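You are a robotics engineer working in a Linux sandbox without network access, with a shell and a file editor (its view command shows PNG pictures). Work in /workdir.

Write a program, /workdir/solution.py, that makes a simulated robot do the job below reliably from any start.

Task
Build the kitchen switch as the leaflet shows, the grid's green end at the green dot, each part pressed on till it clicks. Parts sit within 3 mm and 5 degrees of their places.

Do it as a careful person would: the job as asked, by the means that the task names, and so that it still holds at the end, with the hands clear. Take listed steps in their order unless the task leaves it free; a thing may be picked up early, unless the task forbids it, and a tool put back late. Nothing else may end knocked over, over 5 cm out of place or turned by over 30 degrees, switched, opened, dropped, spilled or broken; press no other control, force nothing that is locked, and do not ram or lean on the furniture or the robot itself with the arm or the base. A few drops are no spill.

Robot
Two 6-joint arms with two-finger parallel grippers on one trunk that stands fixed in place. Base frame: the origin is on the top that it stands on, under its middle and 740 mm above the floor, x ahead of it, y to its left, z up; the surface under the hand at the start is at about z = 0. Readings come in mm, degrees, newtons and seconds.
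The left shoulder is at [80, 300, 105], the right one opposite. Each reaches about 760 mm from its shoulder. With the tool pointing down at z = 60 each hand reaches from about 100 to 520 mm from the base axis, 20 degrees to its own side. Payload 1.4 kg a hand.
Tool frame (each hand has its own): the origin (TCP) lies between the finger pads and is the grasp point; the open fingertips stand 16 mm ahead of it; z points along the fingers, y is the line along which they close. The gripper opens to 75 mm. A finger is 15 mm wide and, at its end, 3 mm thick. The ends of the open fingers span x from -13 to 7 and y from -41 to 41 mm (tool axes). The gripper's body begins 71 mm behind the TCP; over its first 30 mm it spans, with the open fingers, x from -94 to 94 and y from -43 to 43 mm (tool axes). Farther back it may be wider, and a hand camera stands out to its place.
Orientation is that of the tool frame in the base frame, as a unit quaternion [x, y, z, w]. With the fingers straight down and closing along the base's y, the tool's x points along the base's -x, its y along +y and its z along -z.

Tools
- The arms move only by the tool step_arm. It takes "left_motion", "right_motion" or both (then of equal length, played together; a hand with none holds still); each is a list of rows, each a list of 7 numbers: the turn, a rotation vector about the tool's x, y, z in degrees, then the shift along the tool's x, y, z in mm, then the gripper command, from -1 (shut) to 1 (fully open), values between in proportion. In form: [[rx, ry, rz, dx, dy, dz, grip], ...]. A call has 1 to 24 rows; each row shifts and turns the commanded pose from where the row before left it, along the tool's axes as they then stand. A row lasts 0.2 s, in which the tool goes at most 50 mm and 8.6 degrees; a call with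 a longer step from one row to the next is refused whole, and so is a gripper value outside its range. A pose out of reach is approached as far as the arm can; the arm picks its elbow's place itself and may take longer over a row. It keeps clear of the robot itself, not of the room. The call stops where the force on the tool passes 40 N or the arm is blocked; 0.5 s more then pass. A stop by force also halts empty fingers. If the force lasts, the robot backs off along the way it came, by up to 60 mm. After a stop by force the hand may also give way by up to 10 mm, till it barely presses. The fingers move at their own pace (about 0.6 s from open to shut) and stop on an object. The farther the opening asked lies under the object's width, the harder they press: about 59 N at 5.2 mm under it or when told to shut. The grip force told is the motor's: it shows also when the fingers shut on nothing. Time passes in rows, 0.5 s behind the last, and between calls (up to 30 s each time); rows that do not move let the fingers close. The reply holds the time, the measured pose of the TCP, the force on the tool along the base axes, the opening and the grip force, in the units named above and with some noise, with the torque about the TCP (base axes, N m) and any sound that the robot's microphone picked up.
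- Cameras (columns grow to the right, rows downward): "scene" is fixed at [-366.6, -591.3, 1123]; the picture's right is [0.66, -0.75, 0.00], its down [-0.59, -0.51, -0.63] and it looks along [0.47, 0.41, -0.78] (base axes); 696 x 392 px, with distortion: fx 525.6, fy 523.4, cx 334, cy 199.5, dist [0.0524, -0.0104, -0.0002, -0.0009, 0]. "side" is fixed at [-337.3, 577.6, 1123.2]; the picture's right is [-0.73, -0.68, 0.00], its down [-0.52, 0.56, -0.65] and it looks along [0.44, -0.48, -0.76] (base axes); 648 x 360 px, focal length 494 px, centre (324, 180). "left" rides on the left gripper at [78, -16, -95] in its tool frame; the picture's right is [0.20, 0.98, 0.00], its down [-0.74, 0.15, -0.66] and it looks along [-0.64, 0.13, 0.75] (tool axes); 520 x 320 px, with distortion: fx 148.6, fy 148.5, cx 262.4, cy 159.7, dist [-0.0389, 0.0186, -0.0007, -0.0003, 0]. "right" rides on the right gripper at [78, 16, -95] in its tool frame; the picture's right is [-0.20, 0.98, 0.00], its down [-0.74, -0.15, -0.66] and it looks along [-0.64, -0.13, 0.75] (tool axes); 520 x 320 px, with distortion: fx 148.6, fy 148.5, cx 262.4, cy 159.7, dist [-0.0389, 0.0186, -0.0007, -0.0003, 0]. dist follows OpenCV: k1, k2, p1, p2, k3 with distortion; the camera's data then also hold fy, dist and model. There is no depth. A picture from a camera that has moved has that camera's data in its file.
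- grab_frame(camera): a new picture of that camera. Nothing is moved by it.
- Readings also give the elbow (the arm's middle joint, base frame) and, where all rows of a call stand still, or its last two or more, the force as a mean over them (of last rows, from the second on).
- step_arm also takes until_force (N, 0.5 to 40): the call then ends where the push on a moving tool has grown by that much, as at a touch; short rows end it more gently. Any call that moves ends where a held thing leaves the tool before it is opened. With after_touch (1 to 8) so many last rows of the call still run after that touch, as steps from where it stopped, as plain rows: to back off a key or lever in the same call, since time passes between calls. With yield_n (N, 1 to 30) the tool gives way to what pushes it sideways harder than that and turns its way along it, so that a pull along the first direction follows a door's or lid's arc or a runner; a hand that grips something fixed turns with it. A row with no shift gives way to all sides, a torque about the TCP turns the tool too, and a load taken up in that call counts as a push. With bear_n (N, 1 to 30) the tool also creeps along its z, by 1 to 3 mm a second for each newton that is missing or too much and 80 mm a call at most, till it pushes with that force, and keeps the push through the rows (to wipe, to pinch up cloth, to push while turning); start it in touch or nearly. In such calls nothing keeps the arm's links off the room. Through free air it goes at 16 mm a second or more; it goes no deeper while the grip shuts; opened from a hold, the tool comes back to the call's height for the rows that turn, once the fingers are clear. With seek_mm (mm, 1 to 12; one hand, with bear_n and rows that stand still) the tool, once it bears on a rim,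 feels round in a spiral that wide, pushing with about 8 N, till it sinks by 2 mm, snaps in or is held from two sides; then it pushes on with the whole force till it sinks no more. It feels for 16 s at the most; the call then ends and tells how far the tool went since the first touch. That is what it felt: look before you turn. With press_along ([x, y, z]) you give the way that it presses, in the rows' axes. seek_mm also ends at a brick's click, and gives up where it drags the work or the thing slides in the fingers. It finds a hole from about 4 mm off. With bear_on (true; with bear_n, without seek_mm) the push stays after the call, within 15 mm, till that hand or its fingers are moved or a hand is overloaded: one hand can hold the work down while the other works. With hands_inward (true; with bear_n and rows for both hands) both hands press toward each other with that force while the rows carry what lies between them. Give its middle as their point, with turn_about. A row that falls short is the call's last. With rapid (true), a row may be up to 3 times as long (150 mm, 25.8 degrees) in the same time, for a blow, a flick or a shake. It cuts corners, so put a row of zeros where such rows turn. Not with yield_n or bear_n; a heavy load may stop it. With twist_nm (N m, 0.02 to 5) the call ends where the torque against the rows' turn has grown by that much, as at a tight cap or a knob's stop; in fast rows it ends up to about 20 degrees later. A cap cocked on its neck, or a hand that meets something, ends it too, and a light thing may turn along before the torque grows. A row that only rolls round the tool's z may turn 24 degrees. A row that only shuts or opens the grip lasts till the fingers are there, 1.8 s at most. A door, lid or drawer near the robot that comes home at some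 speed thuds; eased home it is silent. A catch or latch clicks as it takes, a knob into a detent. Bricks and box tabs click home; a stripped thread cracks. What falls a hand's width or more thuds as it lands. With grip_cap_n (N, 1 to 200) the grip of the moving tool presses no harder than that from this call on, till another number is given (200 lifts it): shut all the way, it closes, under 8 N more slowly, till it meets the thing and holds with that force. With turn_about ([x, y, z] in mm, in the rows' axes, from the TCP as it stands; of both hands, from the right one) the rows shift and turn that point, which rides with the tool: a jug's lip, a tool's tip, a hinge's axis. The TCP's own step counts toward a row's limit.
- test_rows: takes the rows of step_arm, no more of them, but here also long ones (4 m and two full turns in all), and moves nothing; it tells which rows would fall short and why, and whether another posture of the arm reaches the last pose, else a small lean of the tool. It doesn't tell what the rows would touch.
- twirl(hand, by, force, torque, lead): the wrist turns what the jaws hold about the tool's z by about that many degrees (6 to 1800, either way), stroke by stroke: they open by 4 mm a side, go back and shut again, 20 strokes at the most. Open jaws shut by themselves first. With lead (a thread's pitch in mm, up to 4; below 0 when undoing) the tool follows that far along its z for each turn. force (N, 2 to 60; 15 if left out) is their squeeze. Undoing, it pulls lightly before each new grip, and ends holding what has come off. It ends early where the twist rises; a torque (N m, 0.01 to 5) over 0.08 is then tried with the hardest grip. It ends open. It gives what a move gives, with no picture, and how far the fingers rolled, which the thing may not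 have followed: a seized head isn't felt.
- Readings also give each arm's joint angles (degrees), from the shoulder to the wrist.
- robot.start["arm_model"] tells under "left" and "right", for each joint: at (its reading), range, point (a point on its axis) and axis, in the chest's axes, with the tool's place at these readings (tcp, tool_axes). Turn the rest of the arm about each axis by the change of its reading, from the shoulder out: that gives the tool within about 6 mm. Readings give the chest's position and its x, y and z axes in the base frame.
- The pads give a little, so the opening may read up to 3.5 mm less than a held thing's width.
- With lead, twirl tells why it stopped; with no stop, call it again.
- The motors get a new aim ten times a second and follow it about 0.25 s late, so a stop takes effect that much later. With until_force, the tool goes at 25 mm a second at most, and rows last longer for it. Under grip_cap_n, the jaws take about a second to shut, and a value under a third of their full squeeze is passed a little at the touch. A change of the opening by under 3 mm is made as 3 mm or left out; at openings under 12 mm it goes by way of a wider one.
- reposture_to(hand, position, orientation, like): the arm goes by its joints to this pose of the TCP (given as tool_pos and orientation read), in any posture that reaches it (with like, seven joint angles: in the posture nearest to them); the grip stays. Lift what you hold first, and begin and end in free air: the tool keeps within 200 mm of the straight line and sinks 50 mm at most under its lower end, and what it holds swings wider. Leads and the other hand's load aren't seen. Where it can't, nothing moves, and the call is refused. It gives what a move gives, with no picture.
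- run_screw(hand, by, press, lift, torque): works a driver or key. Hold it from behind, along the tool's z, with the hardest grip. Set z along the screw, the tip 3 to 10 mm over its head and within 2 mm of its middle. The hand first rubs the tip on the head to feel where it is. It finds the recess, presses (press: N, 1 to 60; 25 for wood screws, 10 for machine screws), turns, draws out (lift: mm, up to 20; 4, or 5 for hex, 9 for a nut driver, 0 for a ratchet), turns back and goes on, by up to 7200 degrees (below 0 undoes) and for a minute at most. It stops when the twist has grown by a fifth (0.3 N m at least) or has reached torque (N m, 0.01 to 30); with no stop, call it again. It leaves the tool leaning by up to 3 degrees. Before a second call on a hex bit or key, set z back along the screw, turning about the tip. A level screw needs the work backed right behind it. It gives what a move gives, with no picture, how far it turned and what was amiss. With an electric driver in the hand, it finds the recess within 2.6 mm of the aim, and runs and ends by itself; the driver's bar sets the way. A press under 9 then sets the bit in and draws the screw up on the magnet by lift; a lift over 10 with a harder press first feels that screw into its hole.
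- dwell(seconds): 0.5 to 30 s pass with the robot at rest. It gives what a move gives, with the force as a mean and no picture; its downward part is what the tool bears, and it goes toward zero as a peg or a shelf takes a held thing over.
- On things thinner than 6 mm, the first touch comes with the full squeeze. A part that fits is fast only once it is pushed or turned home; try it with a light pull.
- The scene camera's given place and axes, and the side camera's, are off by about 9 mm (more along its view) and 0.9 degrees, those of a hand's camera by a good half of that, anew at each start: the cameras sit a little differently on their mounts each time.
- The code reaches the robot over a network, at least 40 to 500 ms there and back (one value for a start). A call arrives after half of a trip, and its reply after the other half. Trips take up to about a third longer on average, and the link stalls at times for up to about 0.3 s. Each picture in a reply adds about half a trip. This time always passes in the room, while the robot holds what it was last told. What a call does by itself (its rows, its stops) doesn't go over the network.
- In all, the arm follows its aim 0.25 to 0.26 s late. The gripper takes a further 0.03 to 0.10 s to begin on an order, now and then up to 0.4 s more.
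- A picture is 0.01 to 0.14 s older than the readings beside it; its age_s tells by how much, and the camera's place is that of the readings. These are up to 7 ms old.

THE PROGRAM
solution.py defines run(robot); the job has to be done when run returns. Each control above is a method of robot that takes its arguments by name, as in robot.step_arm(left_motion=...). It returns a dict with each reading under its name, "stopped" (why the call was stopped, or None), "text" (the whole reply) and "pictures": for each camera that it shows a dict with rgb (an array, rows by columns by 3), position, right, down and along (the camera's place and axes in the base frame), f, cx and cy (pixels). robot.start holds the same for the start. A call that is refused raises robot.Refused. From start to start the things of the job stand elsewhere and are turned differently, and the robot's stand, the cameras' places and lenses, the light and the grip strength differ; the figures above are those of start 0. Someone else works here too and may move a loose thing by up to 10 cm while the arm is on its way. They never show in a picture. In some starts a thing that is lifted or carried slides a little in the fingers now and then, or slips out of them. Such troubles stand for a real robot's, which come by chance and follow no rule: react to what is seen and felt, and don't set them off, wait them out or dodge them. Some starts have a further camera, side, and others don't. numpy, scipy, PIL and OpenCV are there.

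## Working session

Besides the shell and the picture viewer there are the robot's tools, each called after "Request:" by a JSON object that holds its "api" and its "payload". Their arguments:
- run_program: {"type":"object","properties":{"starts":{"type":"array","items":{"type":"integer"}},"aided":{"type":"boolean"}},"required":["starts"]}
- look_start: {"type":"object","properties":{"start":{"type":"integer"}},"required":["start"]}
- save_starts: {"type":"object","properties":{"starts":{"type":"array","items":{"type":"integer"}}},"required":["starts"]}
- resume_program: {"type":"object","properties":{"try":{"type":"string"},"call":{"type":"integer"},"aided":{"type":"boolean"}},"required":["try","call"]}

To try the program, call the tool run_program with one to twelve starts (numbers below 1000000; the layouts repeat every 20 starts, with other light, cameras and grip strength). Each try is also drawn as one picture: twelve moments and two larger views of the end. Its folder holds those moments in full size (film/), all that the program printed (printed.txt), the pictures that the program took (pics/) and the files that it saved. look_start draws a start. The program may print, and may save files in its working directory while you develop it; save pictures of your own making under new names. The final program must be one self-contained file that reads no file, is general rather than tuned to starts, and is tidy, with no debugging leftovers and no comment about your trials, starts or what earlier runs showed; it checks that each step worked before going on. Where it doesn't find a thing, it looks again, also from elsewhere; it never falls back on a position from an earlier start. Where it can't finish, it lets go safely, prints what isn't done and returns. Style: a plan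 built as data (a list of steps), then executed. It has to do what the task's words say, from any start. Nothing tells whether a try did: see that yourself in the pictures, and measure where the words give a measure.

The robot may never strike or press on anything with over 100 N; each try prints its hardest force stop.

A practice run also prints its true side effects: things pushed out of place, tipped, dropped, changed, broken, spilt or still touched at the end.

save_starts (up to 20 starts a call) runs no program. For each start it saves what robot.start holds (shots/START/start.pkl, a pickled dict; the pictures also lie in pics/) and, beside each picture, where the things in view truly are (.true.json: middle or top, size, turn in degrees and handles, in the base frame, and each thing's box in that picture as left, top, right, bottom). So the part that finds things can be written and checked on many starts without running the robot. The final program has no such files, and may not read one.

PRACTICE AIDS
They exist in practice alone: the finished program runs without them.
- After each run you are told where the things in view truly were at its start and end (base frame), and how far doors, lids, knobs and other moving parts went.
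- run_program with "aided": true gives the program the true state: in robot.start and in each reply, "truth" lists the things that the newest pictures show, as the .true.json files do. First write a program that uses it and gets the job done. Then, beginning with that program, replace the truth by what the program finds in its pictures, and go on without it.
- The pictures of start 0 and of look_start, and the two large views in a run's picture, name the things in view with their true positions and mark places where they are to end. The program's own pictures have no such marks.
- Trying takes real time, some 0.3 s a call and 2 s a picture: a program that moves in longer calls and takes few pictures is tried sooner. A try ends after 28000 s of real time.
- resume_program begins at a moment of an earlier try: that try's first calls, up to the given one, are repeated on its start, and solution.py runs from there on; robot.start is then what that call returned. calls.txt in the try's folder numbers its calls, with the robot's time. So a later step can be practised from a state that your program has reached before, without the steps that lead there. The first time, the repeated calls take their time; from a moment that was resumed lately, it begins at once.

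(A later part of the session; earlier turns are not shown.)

```bash
cd /workdir; cat src/s14_job.py; cat src/s6_arm.py
```

```text
from s13_fit import *  # DEV


# -------------------------------------------------------------------------------- the job

Step = namedtuple("Step", "action subject attempts")
PLAN = [Step("survey", "table", 4),
        Step("fit", "grid", 10),
        Step("fit", "dimmer", 10),
        Step("fit", "black switch", 10),
        Step("fit", "red switch", 10),
        Step("fit", "fuse module", 10),
        Step("fit", "cover", 10),
        Step("fit", "fuse carrier", 10),
        Step("fit", "knob", 10)]
LAST_STEP = Step("clear", "hands", 4)


class Job:
    """Carries out the steps of the plan."""

    def __init__(self, robot):
        self.robot, self.room = robot, Room([Arm(robot, name) for name in SIDES])
        self.parts = {part.name: part for part in make_parts()}
        self.scout = Scout(robot, self.room, list(self.parts.values()))
        self.fitter = Fitter(self.room, self.scout)

    def survey(self, _):
        self.scout.map_room()

    def fit(self, name):
        self.fitter.fit(self.parts[name])

    def clear(self, _):
        self.fitter.clear_hands()

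    def attempt(self, step):
        """Tells whether the step worked in one of its attempts."""
        for _ in range(step.attempts):
            note("STEP", step.action, step.subject)  # DEV
            try:
                getattr(self, step.action)(step.subject)
                return True
            except Exception as trouble:
                if not isinstance(trouble, Trouble): import traceback; print(traceback.format_exc(limit=-3))  # DEV
                print(f"{step.action} {step.subject}: {trouble}")
                note("TROUBLE", trouble)  # DEV
        return False


def run(robot):
    job = Job(robot)
    undone = list(itertools.dropwhile(job.attempt, PLAN))
    if not job.attempt(LAST_STEP):
        undone.append(LAST_STEP)
    print("Not done: " + ", ".join(f"{step.action} {step.subject}" for step in undone) if undone else "Done.")
from s5_search import *  # DEV


# ----------------------------------------------------------------------------------- arms

# An arm's errors: joint offsets, flex per N m, play, the camera's seat and the arm's stand.
OFFSETS, FLEX, PLAY, SEAT, STAND = (slice(6 * i, 6 * i + 6) for i in range(5))
USUAL_ERRORS = np.concatenate([[0, 0.25, -0.65, 0, 0, 0], [0, 0.055, 0.12, 0.36, 0.9, 0],
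                               [-0.07, -0.03, -0.02, -0.02, -0.02, -0.01], np.zeros(12)])
ERROR_SIZES = np.concatenate([[1.8, 0.7, 0.7, 2.2, 2.2, 2.5], [0.01, 0.04, 0.1, 0.2, 0.25, 0.2], np.full(6, 0.04),
                              [4.5, 4, 5.5, 0.5, 0.5, 0.5], [1, 1, 1, 0.25, 0.25, 0.1]])
USUAL_FRICTION = np.array([0.55, 1.05, 1.0, 0.85, 0.9, 0.8])
USUAL_LOADS = np.array([0, 8.5, 5.3, 0.4, 0, 0])
STIFFNESS = np.array([1.4, 1.4, 1.4, 0.175, 0.175, 0.175])
LANDING_SCATTER = 0.14
SHOULDER = np.eye(6)[1]
PARKED = np.array([-20.0, 0, 82, 82, 90, 0])
SWEEPS = ((0, -8), (1, -12), (0, -32), (1, -30), (0, 10), (1, 0), (0, -20))


LAND = []  # DEV
def note(*a): print(*a, file=open("notes.txt", "a"))  # DEV
class Trouble(Exception):
    """A step went wrong in a way that a new attempt may mend."""


class NoWay(Trouble):
    """There is no clear way to a posture."""


def rotation_of(quaternion):
    axis, w = np.array(quaternion[:3]), quaternion[3]
    return turn(*unit(axis) * 2 * np.degrees(np.arctan2(np.linalg.norm(axis), w)))


def quaternion_of(pose):
    vector = np.radians(untwist(pose)[3:])
    half = np.linalg.norm(vector) / 2
    return [*map(float, unit(vector) * np.sin(half)), float(np.cos(half))]


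def turn_slopes(axes, pivots, point):
    """Shift of a point and turn for one degree about each axis."""
    return np.hstack([np.radians(np.cross(axes, point - pivots)), axes]).T


def twist_slopes(frame, pivot, point):
    """The same for a twist along a frame's axes."""
    axes = frame[:3, :3].T
    return np.hstack([np.pad(axes.T, ((0, 3), (0, 0))), turn_slopes(axes, pivot, point)])


def jacobian(side, q, point):
    frames = links(side, q)
    return turn_slopes(world_axes(side, frames), frames[:, :3, 3], point)


def moved_by(motion, side, joints):
    """The joint angles at which the tool has made a motion."""
    moved = inverse(side, motion @ forward(side, joints))
    return joints if np.isnan(moved).any() else moved


class Posture:
    """What the motors read, and which way each joint turned last."""

    def __init__(self, side, joints, ways):
        self.side, self.joints, self.ways = side, joints, ways
        self.torques = gravity_torques(side, joints)

    def true_joints(self, errors):
        return self.joints + errors[OFFSETS] + errors[FLEX] * self.torques + errors[PLAY] * self.ways

    def tool(self, errors):
        return twist(errors[STAND], shoulder(self.side)) @ forward(self.side, self.true_joints(errors))


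def camera_seat(side, errors):
    return twist(errors[SEAT], MOUNTS[side][:3, 3]) @ MOUNTS[side]


class HandView(View):
    """A hand camera's picture, placed by its arm's calibration."""

    def __init__(self, picture, arm):
        super().__init__(picture, None)
        self.arm, self.posture, self.opening = arm, arm.posture, arm.opening
        self.place()

    def place(self):
        self.seat = camera_seat(self.arm.side, self.arm.errors)
        self.tool = self.posture.tool(self.arm.errors)
        self.pose = self.tool @ self.seat
        self.wood = self.wood if self.arm.wood is None else self.arm.wood
        self.blinds = [(hand_blind(round(self.opening), 1.5), inv(self.seat))]

    def slopes(self, point):
        """How each of the arm's errors twists the camera about a point."""
        side = self.arm.side
        joints = jacobian(side, self.posture.true_joints(self.arm.errors), point)
        return np.hstack([joints, joints * self.posture.torques, joints * self.posture.ways,
                          twist_slopes(self.tool, self.pose[:3, 3], point),
                          twist_slopes(np.eye(4), shoulder(side), point)])


class Drag:
    """Learns how far each joint trails its aim, by the way it turns and the load that it bears."""

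    def __init__(self, side):
        self.side = side
        self.weights = np.outer(USUAL_FRICTION, (0, 1, 0, 0))
        self.doubt = np.tile(np.diag(np.square([0.3, 0.2, 0.2, 0.15])), (6, 1, 1))

    def features(self, joints, ways):
        loads = (gravity_torques(self.side, joints) - USUAL_LOADS) / (1, 3, 1.5, 0.7, 0.5, 1)
        return np.column_stack([np.ones(6), ways * np.ones(6), loads, ways * loads])

    def leads(self, joints, ways):
        """The leads that turn the joints; with no way, those at which they are as loath to turn either way."""
        return (self.weights * self.features(joints, ways)).sum(1)

    def learn(self, joints, ways, misses, distance):
        self.doubt[:, 0, 0] += 0.002 + 0.0006 * min(distance, 40)
        for j, row in enumerate(self.features(joints, ways)):
            if ways[j]:
                gain = self.doubt[j] @ row / (row @ self.doubt[j] @ row + LANDING_SCATTER ** 2)
                self.weights[j] += gain * np.clip(misses[j], -0.7, 0.7)
                self.doubt[j] -= np.outer(gain, row @ self.doubt[j])


class Arm:
    """One arm: its readings, its calibration and joint moves that allow for friction.

    The readings are told in a frame that is a little off the motors' own: `base` leads from it to theirs.
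    """

    def __init__(self, robot, name):
        self.robot, self.name, self.side = robot, name, SIDES[name]
        self.errors, self.base = USUAL_ERRORS.copy(), np.eye(4)
        self.drag = Drag(self.side)
        self.posture, self.wood, self.clicks = None, None, 0
        self.held, self.grasp, self.held_width, self.loose_opening = None, None, 0.0, FULL_OPENING
        self.read(robot.start)
        self.aim, self.asked_opening = self.joints, FULL_OPENING

    def read(self, reply):
        """Takes in a reply; the joint angles are refined by the tool's pose, which is told more finely."""
        reading = {key: np.array(reply[f"{self.name}_{key}"])
                   for key in ("joint angles", "tool_pos", "orientation", "opening", "force")}
        joints = np.delete(reading["joint angles"], 2)
        tool = forward(self.side, joints)
        miss = np.concatenate([reading["tool_pos"] - tool[:3, 3],
                               untwist(rotation_of(reading["orientation"]) @ inv(tool))[3:]])
        slopes, trust = jacobian(self.side, joints, tool[:3, 3]), spread(0.1, 0.1, 0.1, 0.07, 0.07, 0.07)
        self.told = joints + np.linalg.solve(slopes.T @ trust @ slopes + spread(*[0.05] * 6), slopes.T @ trust @ miss)
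        joints = moved_by(self.base, self.side, self.told)
        ways = np.clip(self.posture.ways + (joints - self.joints) / 0.15, -1, 1) if self.posture else np.zeros(6)
        self.posture, self.joints = Posture(self.side, joints, ways), joints
        self.opening, self.force = float(reading["opening"]), reading["force"]
        self.listen(reply)

    def listen(self, reply):
        sounds = [line for line in reply["text"].splitlines() if line.startswith("heard")]
        self.clicks += any("snap" in line or "click" in line for line in sounds)
        for line in reply.get("text", "").splitlines():  # DEV
            if not line.startswith(("t:", "left_", "right_", "chest", "left joints", "right joints", "camera", "picture", "taken", "stops so")): note("   >>", line[:200])  # DEV

    @property
    def tool(self):
        return self.posture.tool(self.errors)

    @property
    def parked(self):
        return np.abs(self.joints - PARKED).max() < 3

    def tool_at(self, joints):
        return Posture(self.side, joints, np.zeros(6)).tool(self.errors)

    def joints_for(self, tool):
        """The readings at which the tool truly has this pose."""
        true = inverse(self.side, inv(twist(self.errors[STAND], shoulder(self.side))) @ tool)
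        if np.isnan(true).any():
            return true
        joints = true - self.errors[OFFSETS]
        return joints - self.errors[FLEX] * gravity_torques(self.side, joints)

    def leeway(self, joints):
        """How far a posture is from the limits, which hold for the joints as they are told."""
        return min(joint_room(moved_by(inv(self.base), self.side, joints)), joint_room(joints) + 2)

    def look(self):
        reply = self.robot.grab_frame(camera=self.name)
        self.listen(reply)
        return HandView(reply["pictures"][self.name], self)

    def resync(self):
        """Sets the commanded pose to where the arm is."""
        tool = forward(self.side, self.told)
        self.aim = self.joints
        try:
            reply = self.robot.reposture_to(hand=self.name, position=tool[:3, 3].tolist(),
                                            orientation=quaternion_of(tool), like=np.insert(self.told, 2, 0).tolist())
        except self.robot.Refused:
            return
        self.read(reply)

    def find_base(self):
        """Turns single joints of the parked arm: in the motors' frame the others, held by friction, stand still."""
        def base(x):
            return twist(np.r_[x, 0], shoulder(self.side))

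        def misses(x):
            turns = [np.delete(np.diff([moved_by(base(x), self.side, told) for told in ends], axis=0), j)
                     for j, ends in sweeps]
            return np.concatenate([*np.divide(turns, 0.08), x / (25, 25, 25, 3, 3)])

        sweeps, x = [], np.zeros(5)
        for joint, angle in SWEEPS:
            before, step = self.told, np.eye(6)[joint] * (angle - self.joints[joint])
            path = self.timed([self.joints, self.joints + step], 25)
            self.send([self.aimed(row, np.sign(step)) for row in (*path, path[-1], path[-1])])
            sweeps.append((joint, (before, self.told)))
            x = least_squares(misses, x, loss="cauchy", x_scale=(5, 5, 5, 1, 1)).x
            change, self.base = base(x) @ inv(self.base), base(x)
            self.aim, self.joints = (moved_by(change, self.side, joints) for joints in (self.aim, self.joints))
            note("  base", x, np.abs(misses(x)).max(), misses(x)[-10:-5])  # DEV
        self.relax()

    def send(self, aims, **options):
        """Plays joint aims as rows; returns the last reply."""
        grip, steps = 2 * self.asked_opening / FULL_OPENING - 1, []
        for before, aim in zip([self.aim, *aims], aims):
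            distance, angle = apart(forward(self.side, before), forward(self.side, aim))
            steps += list(np.linspace(before, aim, int(max(distance / 44, angle / 7.5)) + 2)[1:])
        for first in range(0, len(steps), 24):
            rows = []
            for aim in steps[first:first + 24]:
                step = untwist(inv(forward(self.side, self.aim)) @ forward(self.side, aim))
                rows.append([*step[3:].tolist(), *step[:3].tolist(), float(grip)])
                self.aim = aim
            reply = self.robot.step_arm(**{self.name + "_motion": rows}, **options)
            self.read(reply)
            if "out of reach" in reply["text"]: note("   SHORT", np.round(steps[first:first + 24], 1).tolist(), self.joints, self.told); print(np.round(steps[first:first + 24], 1), self.joints, self.told)  # DEV
            if reply["stopped"] or "out of reach" in reply["text"]:
                self.resync()
            self.feel_load()
            if reply["stopped"]:
                break
            if "out of reach" in reply["text"]:
                raise NoWay(f"the {self.name} arm fell short of its path")
        return reply

    def feel_load(self):
        if self.held and self.opening < self.held_width - 6:
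            part, self.held = self.held, None
            part.pose = self.tool @ self.grasp
            part.lose()
            raise Trouble(f"the {part.name} slipped out of the fingers")

    def timed(self, path, speed):
        """Rows along a joint path that start and end gently; speed in mm a row."""
        tools = [forward(self.side, q) for q in path]
        steps = [max(distance, 5.5 * angle) for distance, angle in map(apart, tools, tools[1:])]
        along = np.concatenate([[0], np.cumsum(steps)])
        count = int(along[-1] / speed) + 3
        pace = np.minimum(np.minimum(np.arange(count), np.arange(count)[::-1]) + 0.6, 2.2)
        marks = np.cumsum(pace) / pace.sum() * along[-1]
        return np.column_stack([np.interp(marks, along, column) for column in np.transpose(path)])

    def aimed(self, joints, ways=0):
        return joints + self.drag.leads(joints, ways)

    def follow(self, path, speed=30.0, free=True):
        """Moves through joint readings, each joint aimed ahead by its friction; then relaxes."""
        start = self.joints
        rows = self.timed([start, *path], speed)
        ways, aims, stuck_at, turned_at = np.zeros(6), [], start, start
        for i, row in enumerate(rows):
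            ahead = rows[min(i + 1, len(rows) - 1)] - stuck_at
            turning = (np.abs(ahead) > 0.1) & (np.sign(ahead) != ways)
            ways, turned_at = np.where(turning, np.sign(ahead), ways), np.where(turning, stuck_at, turned_at)
            stuck_at = np.where(ways * (row - stuck_at) > 0, row, stuck_at)
            aims.append(self.aimed(row, ways))
        reply = self.send(aims + [aims[-1]] * 2 + [self.aimed(rows[-1])] * 2)
        if free and not reply["stopped"]:
            LAND.append(("follow", self.side, rows[-1], ways * (np.abs(rows[-1] - turned_at) > 0.8), rows[-1] - self.joints, aims[-1] - self.joints))  # DEV
            goal = rows[-1]
            sure_ways = ways * (np.abs(goal - turned_at) > 0.8)
            self.drag.learn(goal, sure_ways, goal - self.joints, np.abs(goal - start).max())
        return reply

    def raised(self, joints, height):
        """The posture from which the shoulder alone lowers the tool by that height."""
        rate = jacobian(self.side, joints, forward(self.side, joints)[:3, 3])[2, 1]
        return joints + SHOULDER * height / min(rate, -1.5)

    def lift(self, height):
        return self.follow([self.raised(self.joints, height)], 14, free=False)

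    def nudge(self, step, ways):
        """Turns some joints by a little: as they stick and jump, they are backed off and come up anew."""
        target = self.joints + step
        back = self.aimed(target - 1.3 * ways, -ways)
        run = [self.aimed(target - left * ways, ways) for left in (0.9, 0.35, 0, 0, 0)]
        self.send([back, back, *run, self.aimed(target)])
        LAND.append(("nudge", self.side, target, ways, target - self.joints, run[-1] - self.joints))  # DEV
        self.drag.learn(target, ways, target - self.joints, 0)

    def line_up(self, goal, points, tolerance):
        """Nudges joints till the shoulder alone would bring some points of the hand to their goal.

        Returns the posture that the shoulder has to complete.
        """
        spots = apply(self.tool_at(goal), points)
        slopes = np.vstack([jacobian(self.side, goal + self.errors[OFFSETS], spot)[:3] for spot in spots])
        slopes = slopes / np.sqrt(len(spots))
        sinking = slopes[2::3].sum(0) / slopes[2::3, 1].sum()
        slopes = slopes - np.outer(slopes[:, 1], sinking)
        groups = [list(group) for count in range(1, 6) for group in itertools.combinations((0, 2, 3, 4, 5), count)]
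        for count in range(12):
            miss = slopes @ (self.joints - goal)
            if np.linalg.norm(miss) < tolerance * (1 + count / 12):
                break
            options = []
            for group in groups:
                step = np.zeros(6)
                step[group] = -np.linalg.lstsq(slopes[:, group], miss, rcond=None)[0]
                scatter = np.linalg.norm(slopes[:, group]) * LANDING_SCATTER
                options.append((np.linalg.norm(miss + slopes @ step) ** 2 + 0.4 * scatter ** 2, step))
            step = min(options, key=lambda option: option[0])[1]
            downhill = (step != 0) * np.where(sinking < -0.05, -1, 1)
            self.nudge(step, np.where(np.abs(step) > 0.7, np.sign(step), downhill))
        note("   land", count, "%.2f" % np.linalg.norm(miss))  # DEV
        return self.joints + SHOULDER * (goal[1] - self.joints[1] - sinking @ ((self.joints - goal) * (1 - SHOULDER)))

    def lower(self, joints):
        """Turns only the shoulder to its angle in a posture; the aim stays ahead."""
        path = self.timed([self.joints, self.joints + SHOULDER * (joints - self.joints)], 10)
        return self.send([self.aimed(row, SHOULDER) for row in (*path, path[-1], path[-1])])

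    def descend(self, joints, tolerance):
        """Lowers the hand by the shoulder to within some mm of a posture, unless it meets something."""
        self.lower(joints)
        per_mm = (joints - self.raised(joints, 1))[1]
        for _ in range(4):
            step = SHOULDER * (joints - self.joints)
            if not tolerance * per_mm < abs(step[1]) < max(1.2, 6 * per_mm):
                break
            self.nudge(step, SHOULDER)
        was, aim = self.joints, self.aim  # DEV
        self.relax()
        note("   descend", was - joints, "lead", aim - was, "relax", self.joints - was, "%.2f" % per_mm)  # DEV

    def relax(self):
        rest = self.aimed(self.joints)
        if np.abs(self.aim - rest).max() > 0.5:
            self.send([(self.aim + rest) / 2, rest, rest])

    def strained(self, joints, point, force):
        """The aim beyond a posture that it takes to push a point down with a force."""
        torques = -force * np.degrees(jacobian(self.side, joints + self.errors[OFFSETS], point)[2]) / 1000
        return self.aimed(joints, SHOULDER) + torques / STIFFNESS

    def bear(self, joints, point, force):
        aim = self.strained(joints, point, force)
        return self.send([*np.linspace(self.aim, aim, 4)[1:], aim])

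    def set_opening(self, opening, **options):
        self.asked_opening = opening
        return self.send([self.aim], **options)

    def balls(self, joints, opening):
        """Balls that cover the hand and those that cover the arm up to it, in the room."""
        tool = self.tool_at(joints)
        hand = hand_balls(self.side, round(opening))
        hand = np.vstack([hand, hand[-2:] + (*self.errors[SEAT][:3], 0)])
        frames = links(self.side, joints + self.errors[OFFSETS])
        wrist = [(*apply(frames[3], (x, 0, z)), 42) for x, z in ((0, 0), (WRIST, 0), (WRIST, 50))]
        forearm = [(*apply(frames[2], (x, 0, 55)), 38) for x in range(0, 220, 40)]
        upper = [(*apply(frames[1], (0, 0, z)), 45) for z in range(0, 280, 38)]
        return np.column_stack([apply(tool, hand[:, :3]), hand[:, 3]]), np.array(wrist + forearm), np.array(upper)
```

```bash
cd /workdir; cat src/s7_room.py src/s12_scout.py src/s10_parts.py; cat dev/live.py dev/devsol.py
```

```text
from s6_arm import *  # DEV


# ------------------------------------------------------------------------ room and routes

class Thing:
    """Something on the table: its shape and, while known, its pose."""

    def __init__(self, name, shape, pose=None):
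        self.name, self.shape, self.pose, self.last_seen = name, shape, pose, None

    @property
    def middle(self):
        return apply(self.pose, self.shape.middle)

    def lose(self):
        self.last_seen, self.pose = self.middle, None


# The trunk's foot, its pole, which leans back, its head and the feet of the arms.
TRUNK = Shape([drum("dark", (110, 0), (110, 115), sides=8),
               drum("dark", (60, 0), (60, 540), sides=8).placed(shift(0, 0, 60) @ turn(0, -19, 0)),
               box("dark", 200, 200, 540, 760, (-130, 0))]
              + [piece for y in (-300, 300) for piece in (drum("dark", (110, 0), (110, 150), at=(60, y), sides=8),
                                                          box("dark", 110, 230, 0, 25, (60, y)))], 50)
# Till the room has been seen, the hands keep above the work and out of the table's far side.
UNSEEN = Shape([box("dark", 2000, 2000, 0, 60), Solid("dark", [(x + 0.4 * z, y, z) for x in (425, 900)
                                                              for y in (-900, 900) for z in (0, 300)])], 50)
ROOMY = 40.0
ARCHES = sorted(itertools.product((0, 4, 9, 16, 26, 38, 52), (0, 8, 18, 32, -10, -22)), key=np.linalg.norm)


def gap_to(balls, shape, pose):
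    """The least distance of some balls from a shape, told up to ROOMY."""
    near = np.linalg.norm(balls[:, :3] - apply(pose, shape.middle), axis=1) - balls[:, 3] < shape.radius + ROOMY
    gaps = shape.gaps(apply(inv(pose), balls[near, :3])).min(-1) - balls[near, 3]
    return gaps.min(initial=ROOMY)


def gap_between(some, others):
    distances = np.linalg.norm(some[:, None, :3] - others[:, :3], axis=2)
    return (distances - some[:, 3:] - others[:, 3]).min()


class Room:
    """What the arms have to keep clear of."""

    def __init__(self, arms):
        self.arms, self.things, self.unseen = arms, [], True

    @property
    def clicks(self):
        return sum(arm.clicks for arm in self.arms)

    def obstacles(self, but=()):
        held = [arm.held for arm in self.arms]
        known = [(thing.shape, thing.pose) for thing in self.things
                 if thing.pose is not None and thing not in but and thing not in held]
        return known + [(UNSEEN, np.eye(4))] * self.unseen

    def gauge(self, arm, opening=None, obstacles=None, load=None):
        """A function that tells how clear a posture is with the other arm parked; a load is (shape, pose in hand)."""
        opening = arm.opening if opening is None else opening
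        obstacles = self.obstacles() if obstacles is None else obstacles
        other, = (each for each in self.arms if each is not arm)
        hand, *limbs = other.balls(PARKED, other.opening)
        other_balls = np.vstack([hand[::7] + (0, 0, 0, 15), hand[-11:], *limbs])
        cargo = np.zeros((0, 3)) if load is None else apply(load[1], load[0].lines[0][::3])

        def clearance(joints):
            if arm.leeway(joints) < 2:
                return -99.0
            hand, forearm, upper = arm.balls(joints, opening)
            coarse = np.vstack([hand[::15], hand[-31:], forearm[:3]])
            own = min(gap_between(coarse, upper), gap_between(np.vstack([coarse, forearm]), other_balls) - 10,
                      gap_to(coarse, TRUNK, np.eye(4)))
            balls = np.vstack([hand, forearm, np.pad(apply(arm.tool_at(joints), cargo), ((0, 0), (0, 1)))])
            return min(own - 5, (balls[:, 2] - balls[:, 3]).min(), *(gap_to(balls, *thing) for thing in obstacles))

        return clearance

    def route(self, arm, start, goal, margin):
        """A joint path to the goal, arched as little as will keep the margin."""
        clearance = self.gauge(arm, load=arm.held and (arm.held.shape, arm.grasp))
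        t = np.linspace(0, 1, int(np.abs(goal - start).max() / 3) + 14)[:, None]
        from_end = np.minimum(t, 1 - t)
        ends = np.where(t < 0.5, clearance(start), clearance(goal))
        needed = np.minimum(margin, ends - 1 + margin * from_end / 0.2)[:, 0]
        best = (-np.inf, None)
        for lift, stretch in ARCHES:
            wait = 0.15 if lift or stretch else 0.0
            path = start + (goal - start) * np.clip((t - wait) / (1 - 2 * wait), 0, 1)
            path = path - np.sin(np.minimum(from_end / 0.25, 1) * np.pi / 2) * (0, lift, stretch, 0, 0, 0)
            spare, detour = np.inf, 0.03 * np.hypot(lift, stretch)
            for joints, need in zip(path, needed):
                spare = min(spare, clearance(joints) - need)
                if spare < 0 and spare - detour < best[0]:
                    break
            if spare >= 0:
                return path
            best = max(best, (spare - detour, path), key=lambda pair: pair[0])
        if best[0] < -0.6 * margin:
            raise NoWay(f"the {arm.name} arm has no clear way")
        return best[1]

    def travel(self, arm, goal, margin=12.0):
        try:
            path = self.route(arm, arm.joints, goal, margin)
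        except NoWay:
            path = np.vstack([self.route(arm, arm.joints, PARKED, margin), self.route(arm, PARKED, goal, margin)])
        reply = arm.follow(path)
        if reply["stopped"]:
            raise Trouble(f"the {arm.name} arm was stopped on its way: {reply['stopped']}")

    def back_off(self, arm):
        """Lifts a hand that is close to something."""
        if not arm.parked and self.gauge(arm, load=arm.held and (arm.held.shape, arm.grasp))(arm.joints) < 10:
            arm.lift(40)

    def park(self, arm):
        if not arm.parked:
            self.travel(arm, PARKED)

    def make_room_for(self, arm):
        for other in self.arms:
            if other is not arm:
                self.park(other)

    def tour(self, arm, postures):
        """Views from those of some postures to which there is a way."""
        views = []
        for joints in postures:
            try:
                self.travel(arm, joints, 15)
            except NoWay:
                continue
            views.append(arm.look())
        return views

    def viewpoints(self, arm, target, distances, count, lean, scatter=0.0, margin=15.0):
        """Unlike postures from which the hand's camera sees a point or what lies round it, in a handy order."""
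        random, clearance = np.random.default_rng(len(self.things) + int(abs(arm.joints).sum())), self.gauge(arm)
        swing, found = bearing(target - shoulder(arm.side)), []
        for _ in range(150 * count):
            yaw, pitch, roll = random.uniform(-1, 1, 3) * (115, lean, lean)
            tool = turn(0, 0, swing + yaw) @ turn(0, pitch, 0) @ turn(roll, 0, 0) @ DOWNWARD
            sight = unit((random.uniform(-0.45, -0.25), random.uniform(-0.2, 0.2), 1)) * random.uniform(*distances)
            spot = target + random.uniform(-1, 1, 3) * (scatter, scatter, 0)
            tool[:3, 3] = spot - tool[:3, :3] @ (MOUNTS[arm.side][:3, 3] + sight)
            joints = arm.joints_for(tool)
            if arm.leeway(joints) > 4 and clearance(joints) >= margin:
                found.append(joints)
            if len(found) == 8 * count:
                break
        weights = np.array([1.5, 1.5, 1.5, 1, 1.5, 0.6])
        chosen = found[:1]
        while found and len(chosen) < count:
            chosen.append(max(found, key=lambda q: np.linalg.norm((q - chosen) * weights, axis=1).min()))
        ordered = [arm.joints]
        while chosen:
            ordered.append(chosen.pop(int(np.linalg.norm((chosen - ordered[-1]) * weights, axis=1).argmin())))
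        return ordered[1:]
from s11_plan import *  # DEV
def shot(*a, **k): pass  # DEV


# -------------------------------------------------------------------------- keeping track

RIGID = spread(0.05, 0.05, 0.05, 0.02, 0.02, 0.02)


class Scout:
    """Keeps track of the block and the parts, which someone may move at any time."""

    def __init__(self, robot, room, parts):
        self.robot, self.room, self.parts = robot, room, parts
        self.block, self.boards = None, {}

    @property
    def frame_board(self):
        return self.boards[self.room.arms[0]]

    def map_room(self):
        """Calibrates both arms and finds all things, from scratch."""
        room = self.room
        room.things, room.unseen = [], True
        for arm in room.arms:
            arm.errors = USUAL_ERRORS.copy()
            arm.resync()
            room.park(arm)
            arm.find_base()
        survey = Survey(self.robot, room)
        survey.find_block()
        for arm in room.arms:
            survey.calibrate(arm)
            survey.find_board(arm)
        survey.find_leaflet()
        room.things += self.parts
        room.unseen, self.block, self.boards = False, survey.block, survey.boards
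        for arm, board in survey.boards.items():
            parts = [part for part in self.parts if part.hand == arm.name]
            self.recognise(parts, survey.overviews[arm], board.middle, 220)

    def blockers(self, *but):
        """What may hide a part; set a little lower, so that nothing hides what stands on it."""
        return [(shape, shift(0, 0, -1.5) @ pose) for shape, pose in self.room.obstacles(but)]

    def arm_for(self, point):
        arm = self.room.arms[int(point[1] < 0)]
        self.room.make_room_for(arm)
        return arm

    def recognise(self, parts, views, middle, reach):
        grid = np.stack(np.meshgrid(*[np.linspace(-reach, reach, 15)] * 2), axis=-1).reshape(-1, 2) + middle[:2]
        heights = support_heights(grid, self.room.obstacles(self.parts))
        supports = [level for level in (0, BOARD_TOP, BLOCK_TOP, BLOCK_TOP + 10) if (np.abs(heights - level) < 4).any()]
        evidence = Evidence(views, middle[:2] - reach, middle[:2] + reach, 2)
        recognise(parts, evidence, supports, self.blockers(*parts, *self.boards.values()), self.block)
        for part in parts: note("  recognised", part.name, "%.2f" % getattr(part, "merit", -1), None if part.pose is None else (part.middle, round(angle_between(part.pose[:3, 2], UP))))  # DEV

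    def overview(self, middle):
        arm = self.arm_for(middle)
        return self.room.tour(arm, self.room.viewpoints(arm, middle * (1, 1, 0) + 15 * UP, (190, 230), 8, 14, 70))

    def refind(self, thing, views, widely=True):
        """Fits a thing that stands on the table anew; tells whether it was seen."""
        others = [(shape, pose) for shape, pose in self.blockers(thing) if shape is not LEAFLET]
        fit = Fit(thing.shape, thing.pose, views, STANDING, NEAR, others)
        if widely and fit.score < 0.35:
            evidence = Evidence(views, thing.pose[:2, 3] - 260, thing.pose[:2, 3] + 260, 3)
            attitude = shift(*-thing.pose[:3, 3]) @ thing.pose
            found = evidence.search(thing.shape, [attitude @ yaw for yaw in yaws(-88, 90, 4)], 3)
            rival = best_of(Fit(thing.shape, pose, views, STANDING, WIDE, others) for _, pose in found)
            fit = rival if rival.score > 1.3 * fit.score else fit
        note("  refind", thing.name, "%.2f" % fit.score, untwist(inv(thing.pose) @ fit.pose))  # DEV
        if fit.score > 0.15:
            motion = stood(fit.pose) @ inv(thing.pose)
            riders = [part for part in self.parts if thing is self.block and part.offered and part.pose is not None]
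            for each in [thing, *riders]:
                each.pose = motion @ each.pose
        return fit.score > 0.15

    def find_block(self):
        if not self.refind(self.block, self.overview(self.block.middle)):
            raise Trouble("the block is no longer where it was")

    def search(self, part):
        """Looks for a lost part where it was seen last, then all over the table."""
        places = [(x, y, 0) for y in (0, 200, -200, 400, -400) for x in (380, 200)]
        near = self.boards[self.room.arms[part.hand == "right"]].middle if part.last_seen is None else part.last_seen
        for middle in [near] + sorted(np.array(places), key=lambda place: np.linalg.norm(place - near)):
            views = self.overview(middle)
            if len(views) < 3:
                continue
            for thing in (self.block, *self.boards.values()):
                if np.linalg.norm(thing.middle - middle) < 200:
                    self.refind(thing, views)
            self.check_round(middle, views)
            self.recognise([each for each in self.parts if each.pose is None and not each.fitted], views, middle, 170)
            if part.pose is not None:
                return
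        raise Trouble(f"the {part.name} wasn't found")

    def check_round(self, middle, views, but=()):
        """Forgets the places of those parts near a point that the views should show and don't."""
        gone = []
        for part in self.parts:
            if part.pose is None or part in but or np.linalg.norm(part.middle - middle) > 130 + part.shape.radius:
                continue
            others = self.blockers(part)
            showing = [view for view in views if Match(view, part.shape, part.pose, 3, others).share > 0.6]
            if showing:
                sight = Sight(part, part.pose, best_views(showing, part.shape, part.pose, 4, others), others)
                if sight.merit < 0.6 * LEAST_MERIT:
                    note("  gone", part.name, sight.merit)  # DEV
                    part.lose()
                    gone.append(part)
        return gone

    def inspect(self, part):
        """Finds a part's exact pose from close by, and makes sure of what lies round it."""
        if part.pose is None:
            self.search(part)
        middle, arm = part.middle, self.arm_for(part.middle)
        views = []
        for distances in np.array([(105, 135), (135, 190)]) + 0.7 * part.shape.radius:
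            if len(views) < 3:
                postures = self.room.viewpoints(arm, middle, distances, 4 - len(views), 30, margin=14)
                views += self.room.tour(arm, postures)
        if len(views) < 2:
            part.lose()
            raise Trouble(f"the {part.name} can't be seen from close by")
        if np.linalg.norm(middle - self.block.middle) < 130 and not self.refind(self.block, views, False):
            self.find_block()
        if part.shape is GRID and not part.offered:
            self.refind(self.frame_board, views, False)
        self.recognise([part], views, middle, part.shape.radius + 30)
        if part.pose is None:
            raise Trouble(f"the {part.name} is no longer where it was")
        if part.shape is KNOB and not part.in_place(self.block, part.pose):
            self.find_bore(part, arm, views)
        shot("inspect", views[:3], [(part.shape, part.pose)])  # DEV
        gone = self.check_round(middle, views, [part])
        if gone:
            self.recognise(gone, views + self.overview(gone[0].last_seen), gone[0].last_seen, 170)

    def find_bore(self, knob, arm, views):
        """Tells the knob's ends apart, if need be by looking along it."""
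        def askew(joints):
            return -abs(unit((arm.tool_at(joints) @ MOUNTS[arm.side])[:3, 3] - knob.middle) @ knob.pose[:3, 2])

        if abs(bore_vote(views, knob.pose)) < 0.8:
            postures = self.room.viewpoints(arm, knob.middle, (115, 150), 20, 40, margin=14)
            views = views + self.room.tour(arm, sorted(postures, key=askew)[:2])
        if bore_vote(views, knob.pose) < 0:
            knob.pose = knob.pose @ END_OVER_END
        note("  bore vote", bore_vote(views, knob.pose))  # DEV

    def wedged(self, part):
        """Whether a part is the grid and sits between the ribs of its board, which clamp it."""
        pose = inv(self.frame_board.pose) @ part.pose
        between = (np.abs(pose[:3, 3] - (0, 45, 15)) < (12, 40, 7)).all()
        return part.shape is GRID and between and abs(pose[0, 0]) > 0.985

    def board_follows(self, grid, taken_from, view):
        """Whether a view shows the board hanging on the lifted grid rather than standing on the table."""
        board, others = self.frame_board, [(grid.shape, grid.pose), (self.block.shape, self.block.pose)]
        stands = Fit(board.shape, board.pose, [view], STANDING, WIDE, others, slack=RIGID)
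        lifted = grid.pose @ inv(taken_from) @ board.pose
        hangs = Fit(board.shape, lifted, [view], spread(3, 3, 3, 4, 4, 2), WIDE, others, slack=RIGID)
        note("   board stands %.2f hangs %.2f" % (stands.score, hangs.score))  # DEV
        return hangs.score > max(1.5 * stands.score, 0.15)

    def block_in(self, view, others=()):
        """The block's pose as one view has it, which takes up what is left of that arm's errors."""
        trust = spread(3, 3, 0.8, 0.3, 0.3, 1.5)
        fit = Fit(self.block.shape, self.block.pose, [view], trust, NEAR, others, slack=RIGID)
        note("   block %.2f" % fit.score, untwist(inv(self.block.pose) @ fit.pose))  # DEV
        if fit.score < 0.15:
            self.find_block()
            raise Trouble("the block has moved")
        return fit.pose

    def add_to_block(self, part):
        part.fitted, part.offered, part.pose = True, False, None
        solids = self.block.shape.solids + [solid.placed(part.seat) for solid in part.shape.solids]
        self.block.shape = Shape(solids, 2.5)
from s9_survey import *  # DEV


# ---------------------------------------------------------------------------- recognising

RESTING = spread(5, 5, 5, 14, 14, 14)
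LEAST_MERIT = 0.12
END_OVER_END = twist(np.array([0, 0, 0, 180, 0, 0]), KNOB.middle)


def resting(shape, attitude, support):
    """The pose in which a shape with this attitude has its middle over the origin and touches the support."""
    x, y, _ = apply(attitude, shape.middle)
    return shift(-x, -y, support - apply(attitude, shape.corners)[:, 2].min()) @ attitude


def support_heights(points, things):
    """The height of what lies under each of some points."""
    above = np.column_stack([points[:, :2], np.full(len(points), 300.0)])
    heights = np.zeros(len(points))
    for shape, pose in things:
        reach = shape.crossings(apply(inv(pose), above), apply(inv(pose), above * (1, 1, 0))).min(1)
        heights = np.maximum(heights, 300 * (1 - reach))
    return heights


def collide(shape, pose, other_shape, other_pose):
    core = np.vstack([shape.hull.corners * k + shape.middle * (1 - k) for k in (0.3, 0.7)])
    bulk = other_shape if other_shape.radius > 100 else other_shape.hull
    return (bulk.gaps(apply(inv(other_pose) @ pose, core)).min(1) < 0).mean() > 0.2


def best_views(views, shape, pose, count, others=()):
    """The views that show most of a shape."""
    return sorted(views, key=lambda view: -Match(view, shape, pose, 3, others).weight.sum())[:count]


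def search_poses(part, supports):
    step = 15 if part.shape.radius < 40 else 6
    poses = []
    for attitude, support in itertools.product(part.attitudes, supports):
        folds = len(part.shape.symmetries) if abs(attitude[2, 2]) > 0.999 else 1
        poses += [yaw @ resting(part.shape, attitude, support) for yaw in yaws(0, 360 / folds, step)]
    return poses


def bore_vote(views, pose):
    """Above zero where the views show the knob's bore at its foot or none at its top; else below zero."""
    vote = 0.0
    for view, (sign, height) in itertools.product(views, ((1, 0), (-1, KNOB.size[2]))):
        local = inv(view.pose) @ pose @ shift(0, 0, height)
        facing = sign * unit(local[:3, 3]) @ local[:3, 2]
        spots = apply(local, np.vstack([1.2 * circle(8), 6.5 * circle(8)]))
        if facing > 0.5 and view.shows(spots[:8]).all():
            light = view.colours(view.pixels(spots)[None])[0].mean(1)
            vote += sign * facing ** 2 * np.clip((0.9 - light[:8].mean() / np.median(light[8:])) / 0.1, -1, 2)
            note("    bore", sign, "%.2f %.2f" % (facing, light[:8].mean() / np.median(light[8:])))  # DEV
    return vote


class Sight:
    """A part's best fit from a guess and from some guesses that lean, and its merit by edges and paints."""

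    def __init__(self, part, guess, views, others=(), tries=0):
        shape, self.part, self.views = part.shape, part, views
        leans = np.random.default_rng(1).normal(size=(tries, 6)) * (1.5, 1.5, 1.5, *[min(250 / shape.radius, 18)] * 3)
        fit = best_of(Fit(shape, guess @ twist(x, shape.middle), views, RESTING, NEAR[:-1], others, guess)
                      for x in [np.zeros(6), *leans])
        self.pose = fit.pose
        lowest = apply(fit.pose, shape.corners)[:, 2].min()
        shown = ramp(np.median([match.share for match in fit.matches]), 0.05, 0.3)
        self.merit = fit.score * (0.2 + 0.8 * paint_score(views, shape, fit.pose, others)) * shown * (lowest > -5)


def recognise(parts, evidence, supports, others, block):
    """Gives their poses to those of some parts that the evidence shows, the surest first."""
    def free(part, pose):
        corners = apply(pose, part.shape.hull.corners)
        afloat = corners[:, 2].min() > 30 and corners[:, 2].min() > support_heights(corners, others).max() + 30
        buried = BLOCK.hull.gaps(apply(inv(block.pose) @ pose, part.shape.middle[None])).min() < 0
        collisions = (collide(part.shape, pose, *other) for other in others)
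        return part.in_place(block, pose) or not (afloat or buried or any(collisions))

    others, sights = list(others), []
    for part in parts:
        found = evidence.search(part.shape, search_poses(part, supports), 6, lambda pose: free(part, pose))
        guesses = [pose for _, pose in found]
        if part.offered:
            guesses += [block.pose @ shift(0, 0, height) @ part.seat for height in np.arange(0, part.entry, 5)]
        if part.pose is not None:
            guesses.append(part.pose)
            part.lose()
        sights += [Sight(part, pose, best_views(evidence.views, part.shape, pose, 5, others), others)
                   for pose in guesses]
    while sights:
        part = max(sights, key=lambda sight: sight.merit).part
        rivals = sorted((sight for sight in sights if sight.part is part), key=lambda sight: -sight.merit)[:3]
        rivals = [rival for rival in rivals if rival.merit >= rivals[0].merit / 3]
        best = max((Sight(part, rival.pose, rival.views, others, 4) for rival in rivals),
                   key=lambda sight: sight.merit * free(part, sight.pose))
        part.merit = best.merit  # DEV
        if best.merit > LEAST_MERIT and free(part, best.pose):
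            part.pose = best.pose
            others.append((part.shape, part.pose))
        sights = [sight for sight in sights if sight.part is not part and free(sight.part, sight.pose)]
"""DEV harness: logs, overlays, checkpoints."""
import os; os.environ['OMP_NUM_THREADS']=os.environ['OPENBLAS_NUM_THREADS']='1'
import sys,pickle,time,traceback;sys.path[:0]=['/workdir/src','/workdir/dev']
import s14_job,s13_fit,s12_scout,s6_arm
from s14_job import *
from dbg import draw
cv2.setNumThreads(1)
class Link:
    def __init__(s,robot): s.robot=robot; s.start=robot.start; s.Refused=robot.Refused; s.n=0; s.truth={}
    def __getstate__(s): return dict(n=s.n,truth=s.truth)
    def __setstate__(s,d): s.__dict__.update(d)
    def __getattr__(s,name):
        if name.startswith('__'): raise AttributeError(name)
        def call(**k):
            s.n+=1; r=getattr(s.robot,name)(**k)
            for t in r.get('truth',[]):
                o=s.truth.get(t['name'])
                if o and t['name']!=NAMES.get(NOW[0]) and 'centre' in t and 'centre' in o and np.linalg.norm(np.subtract(o['centre'],t['centre']))>4: note('MOVED',t['name'],o['centre'],t['centre'],o.get('yaw'),t.get('yaw'))
                s.truth[t['name']]=t
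            return r
        return call
JOB=[None]; LINK=[None]; NOW=[None]
NAMES={'grid':'switch grid','dimmer':'dimmer module','black switch':'black switch module','red switch':'red switch module','fuse module':'fuse module','cover':'switch cover plate','fuse carrier':'fuse carrier','knob':'dimmer knob'}
def shot(tag,views,items):
    os.makedirs('shots',exist_ok=True); n=LINK[0].n
    for i,v in enumerate(views):
        try: cv2.imwrite(f'shots/{n:04d}_{tag}{i}.jpg',draw(v,items,size=400,pad=30,text=f'{n} {tag}',gamma=.75,cropn=1))
        except Exception as e: pass
    if tag in SAVE: pickle.dump(([dict(jpg=cv2.imencode('.jpg',v.image,[1,96])[1],focal=v.focal,centre=v.centre,pose=v.pose,tool=v.tool,seat=v.seat,opening=v.opening,wood=v.wood) for v in views],[p for _,p in items]),open(f'shots/{n:04d}_{tag}.pkl','wb'))
    t=LINK[0].truth.get(NAMES.get(NOW[0]))
    if tag=='grasp' and t:
        c=np.array(t.get('centre',t.get('top'))); e=apply(items[0][1],items[0][0].middle); R=views[0].tool[:3,:3]
        note('   true-est(tool)',(c-e)@R,'in tool',apply(inv(views[0].tool),c),'down',-R[2])
        pickle.dump((NOW[0],t,JOB[0].fitter.known_before),open(f'shots/{n:04d}_truth.pk','wb'))
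SAVE=("grasp","stands","inspect")
for m in (s12_scout,s13_fit): m.shot=shot
_note=s6_arm.note
def note(*a): _note('%4d'%LINK[0].n,*a)
for m in list(sys.modules.values()):
    if getattr(m,'note',None) is _note: m.note=note
def go(robot,resume=None,upto=99):
    first=0
    if resume:
        job,link,first=pickle.load(open(resume,'rb')); link.robot=robot; link.start=robot.start; link.Refused=robot.Refused
        fresh={p.name:p for p in make_parts()}
        for n,p in job.parts.items(): p.__dict__.update({k:v for k,v in fresh[n].__dict__.items() if k not in('pose','fitted','last_seen','offered')})
    else: link=Link(robot); job=Job(link)
    LINK[0]=link; JOB[0]=job
    try:
        for i,step in list(enumerate(PLAN))[first:upto]:
            if i: pickle.dump((job,link,i),open(f'state_{i}_{link.n}.pkl','wb'))
            NOW[0]=step.subject
            if not job.attempt(step): print('FAILED',step); break
            if i==0:
                note('WORLD',job.scout.block.middle-link.truth['switch mounting block']['centre'],*[(a.errors[STAND],a.errors[OFFSETS]) for a in job.room.arms])
        job.attempt(LAST_STEP)
    except Exception: traceback.print_exc(limit=-3,file=sys.stdout)
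    pickle.dump(s6_arm.LAND,open('land.pkl','wb')); print('cpu %.0f calls %d'%(time.process_time(),link.n))
import sys;sys.path[:0]=['/workdir/dev']
import live
def run(robot): live.go(robot)
```

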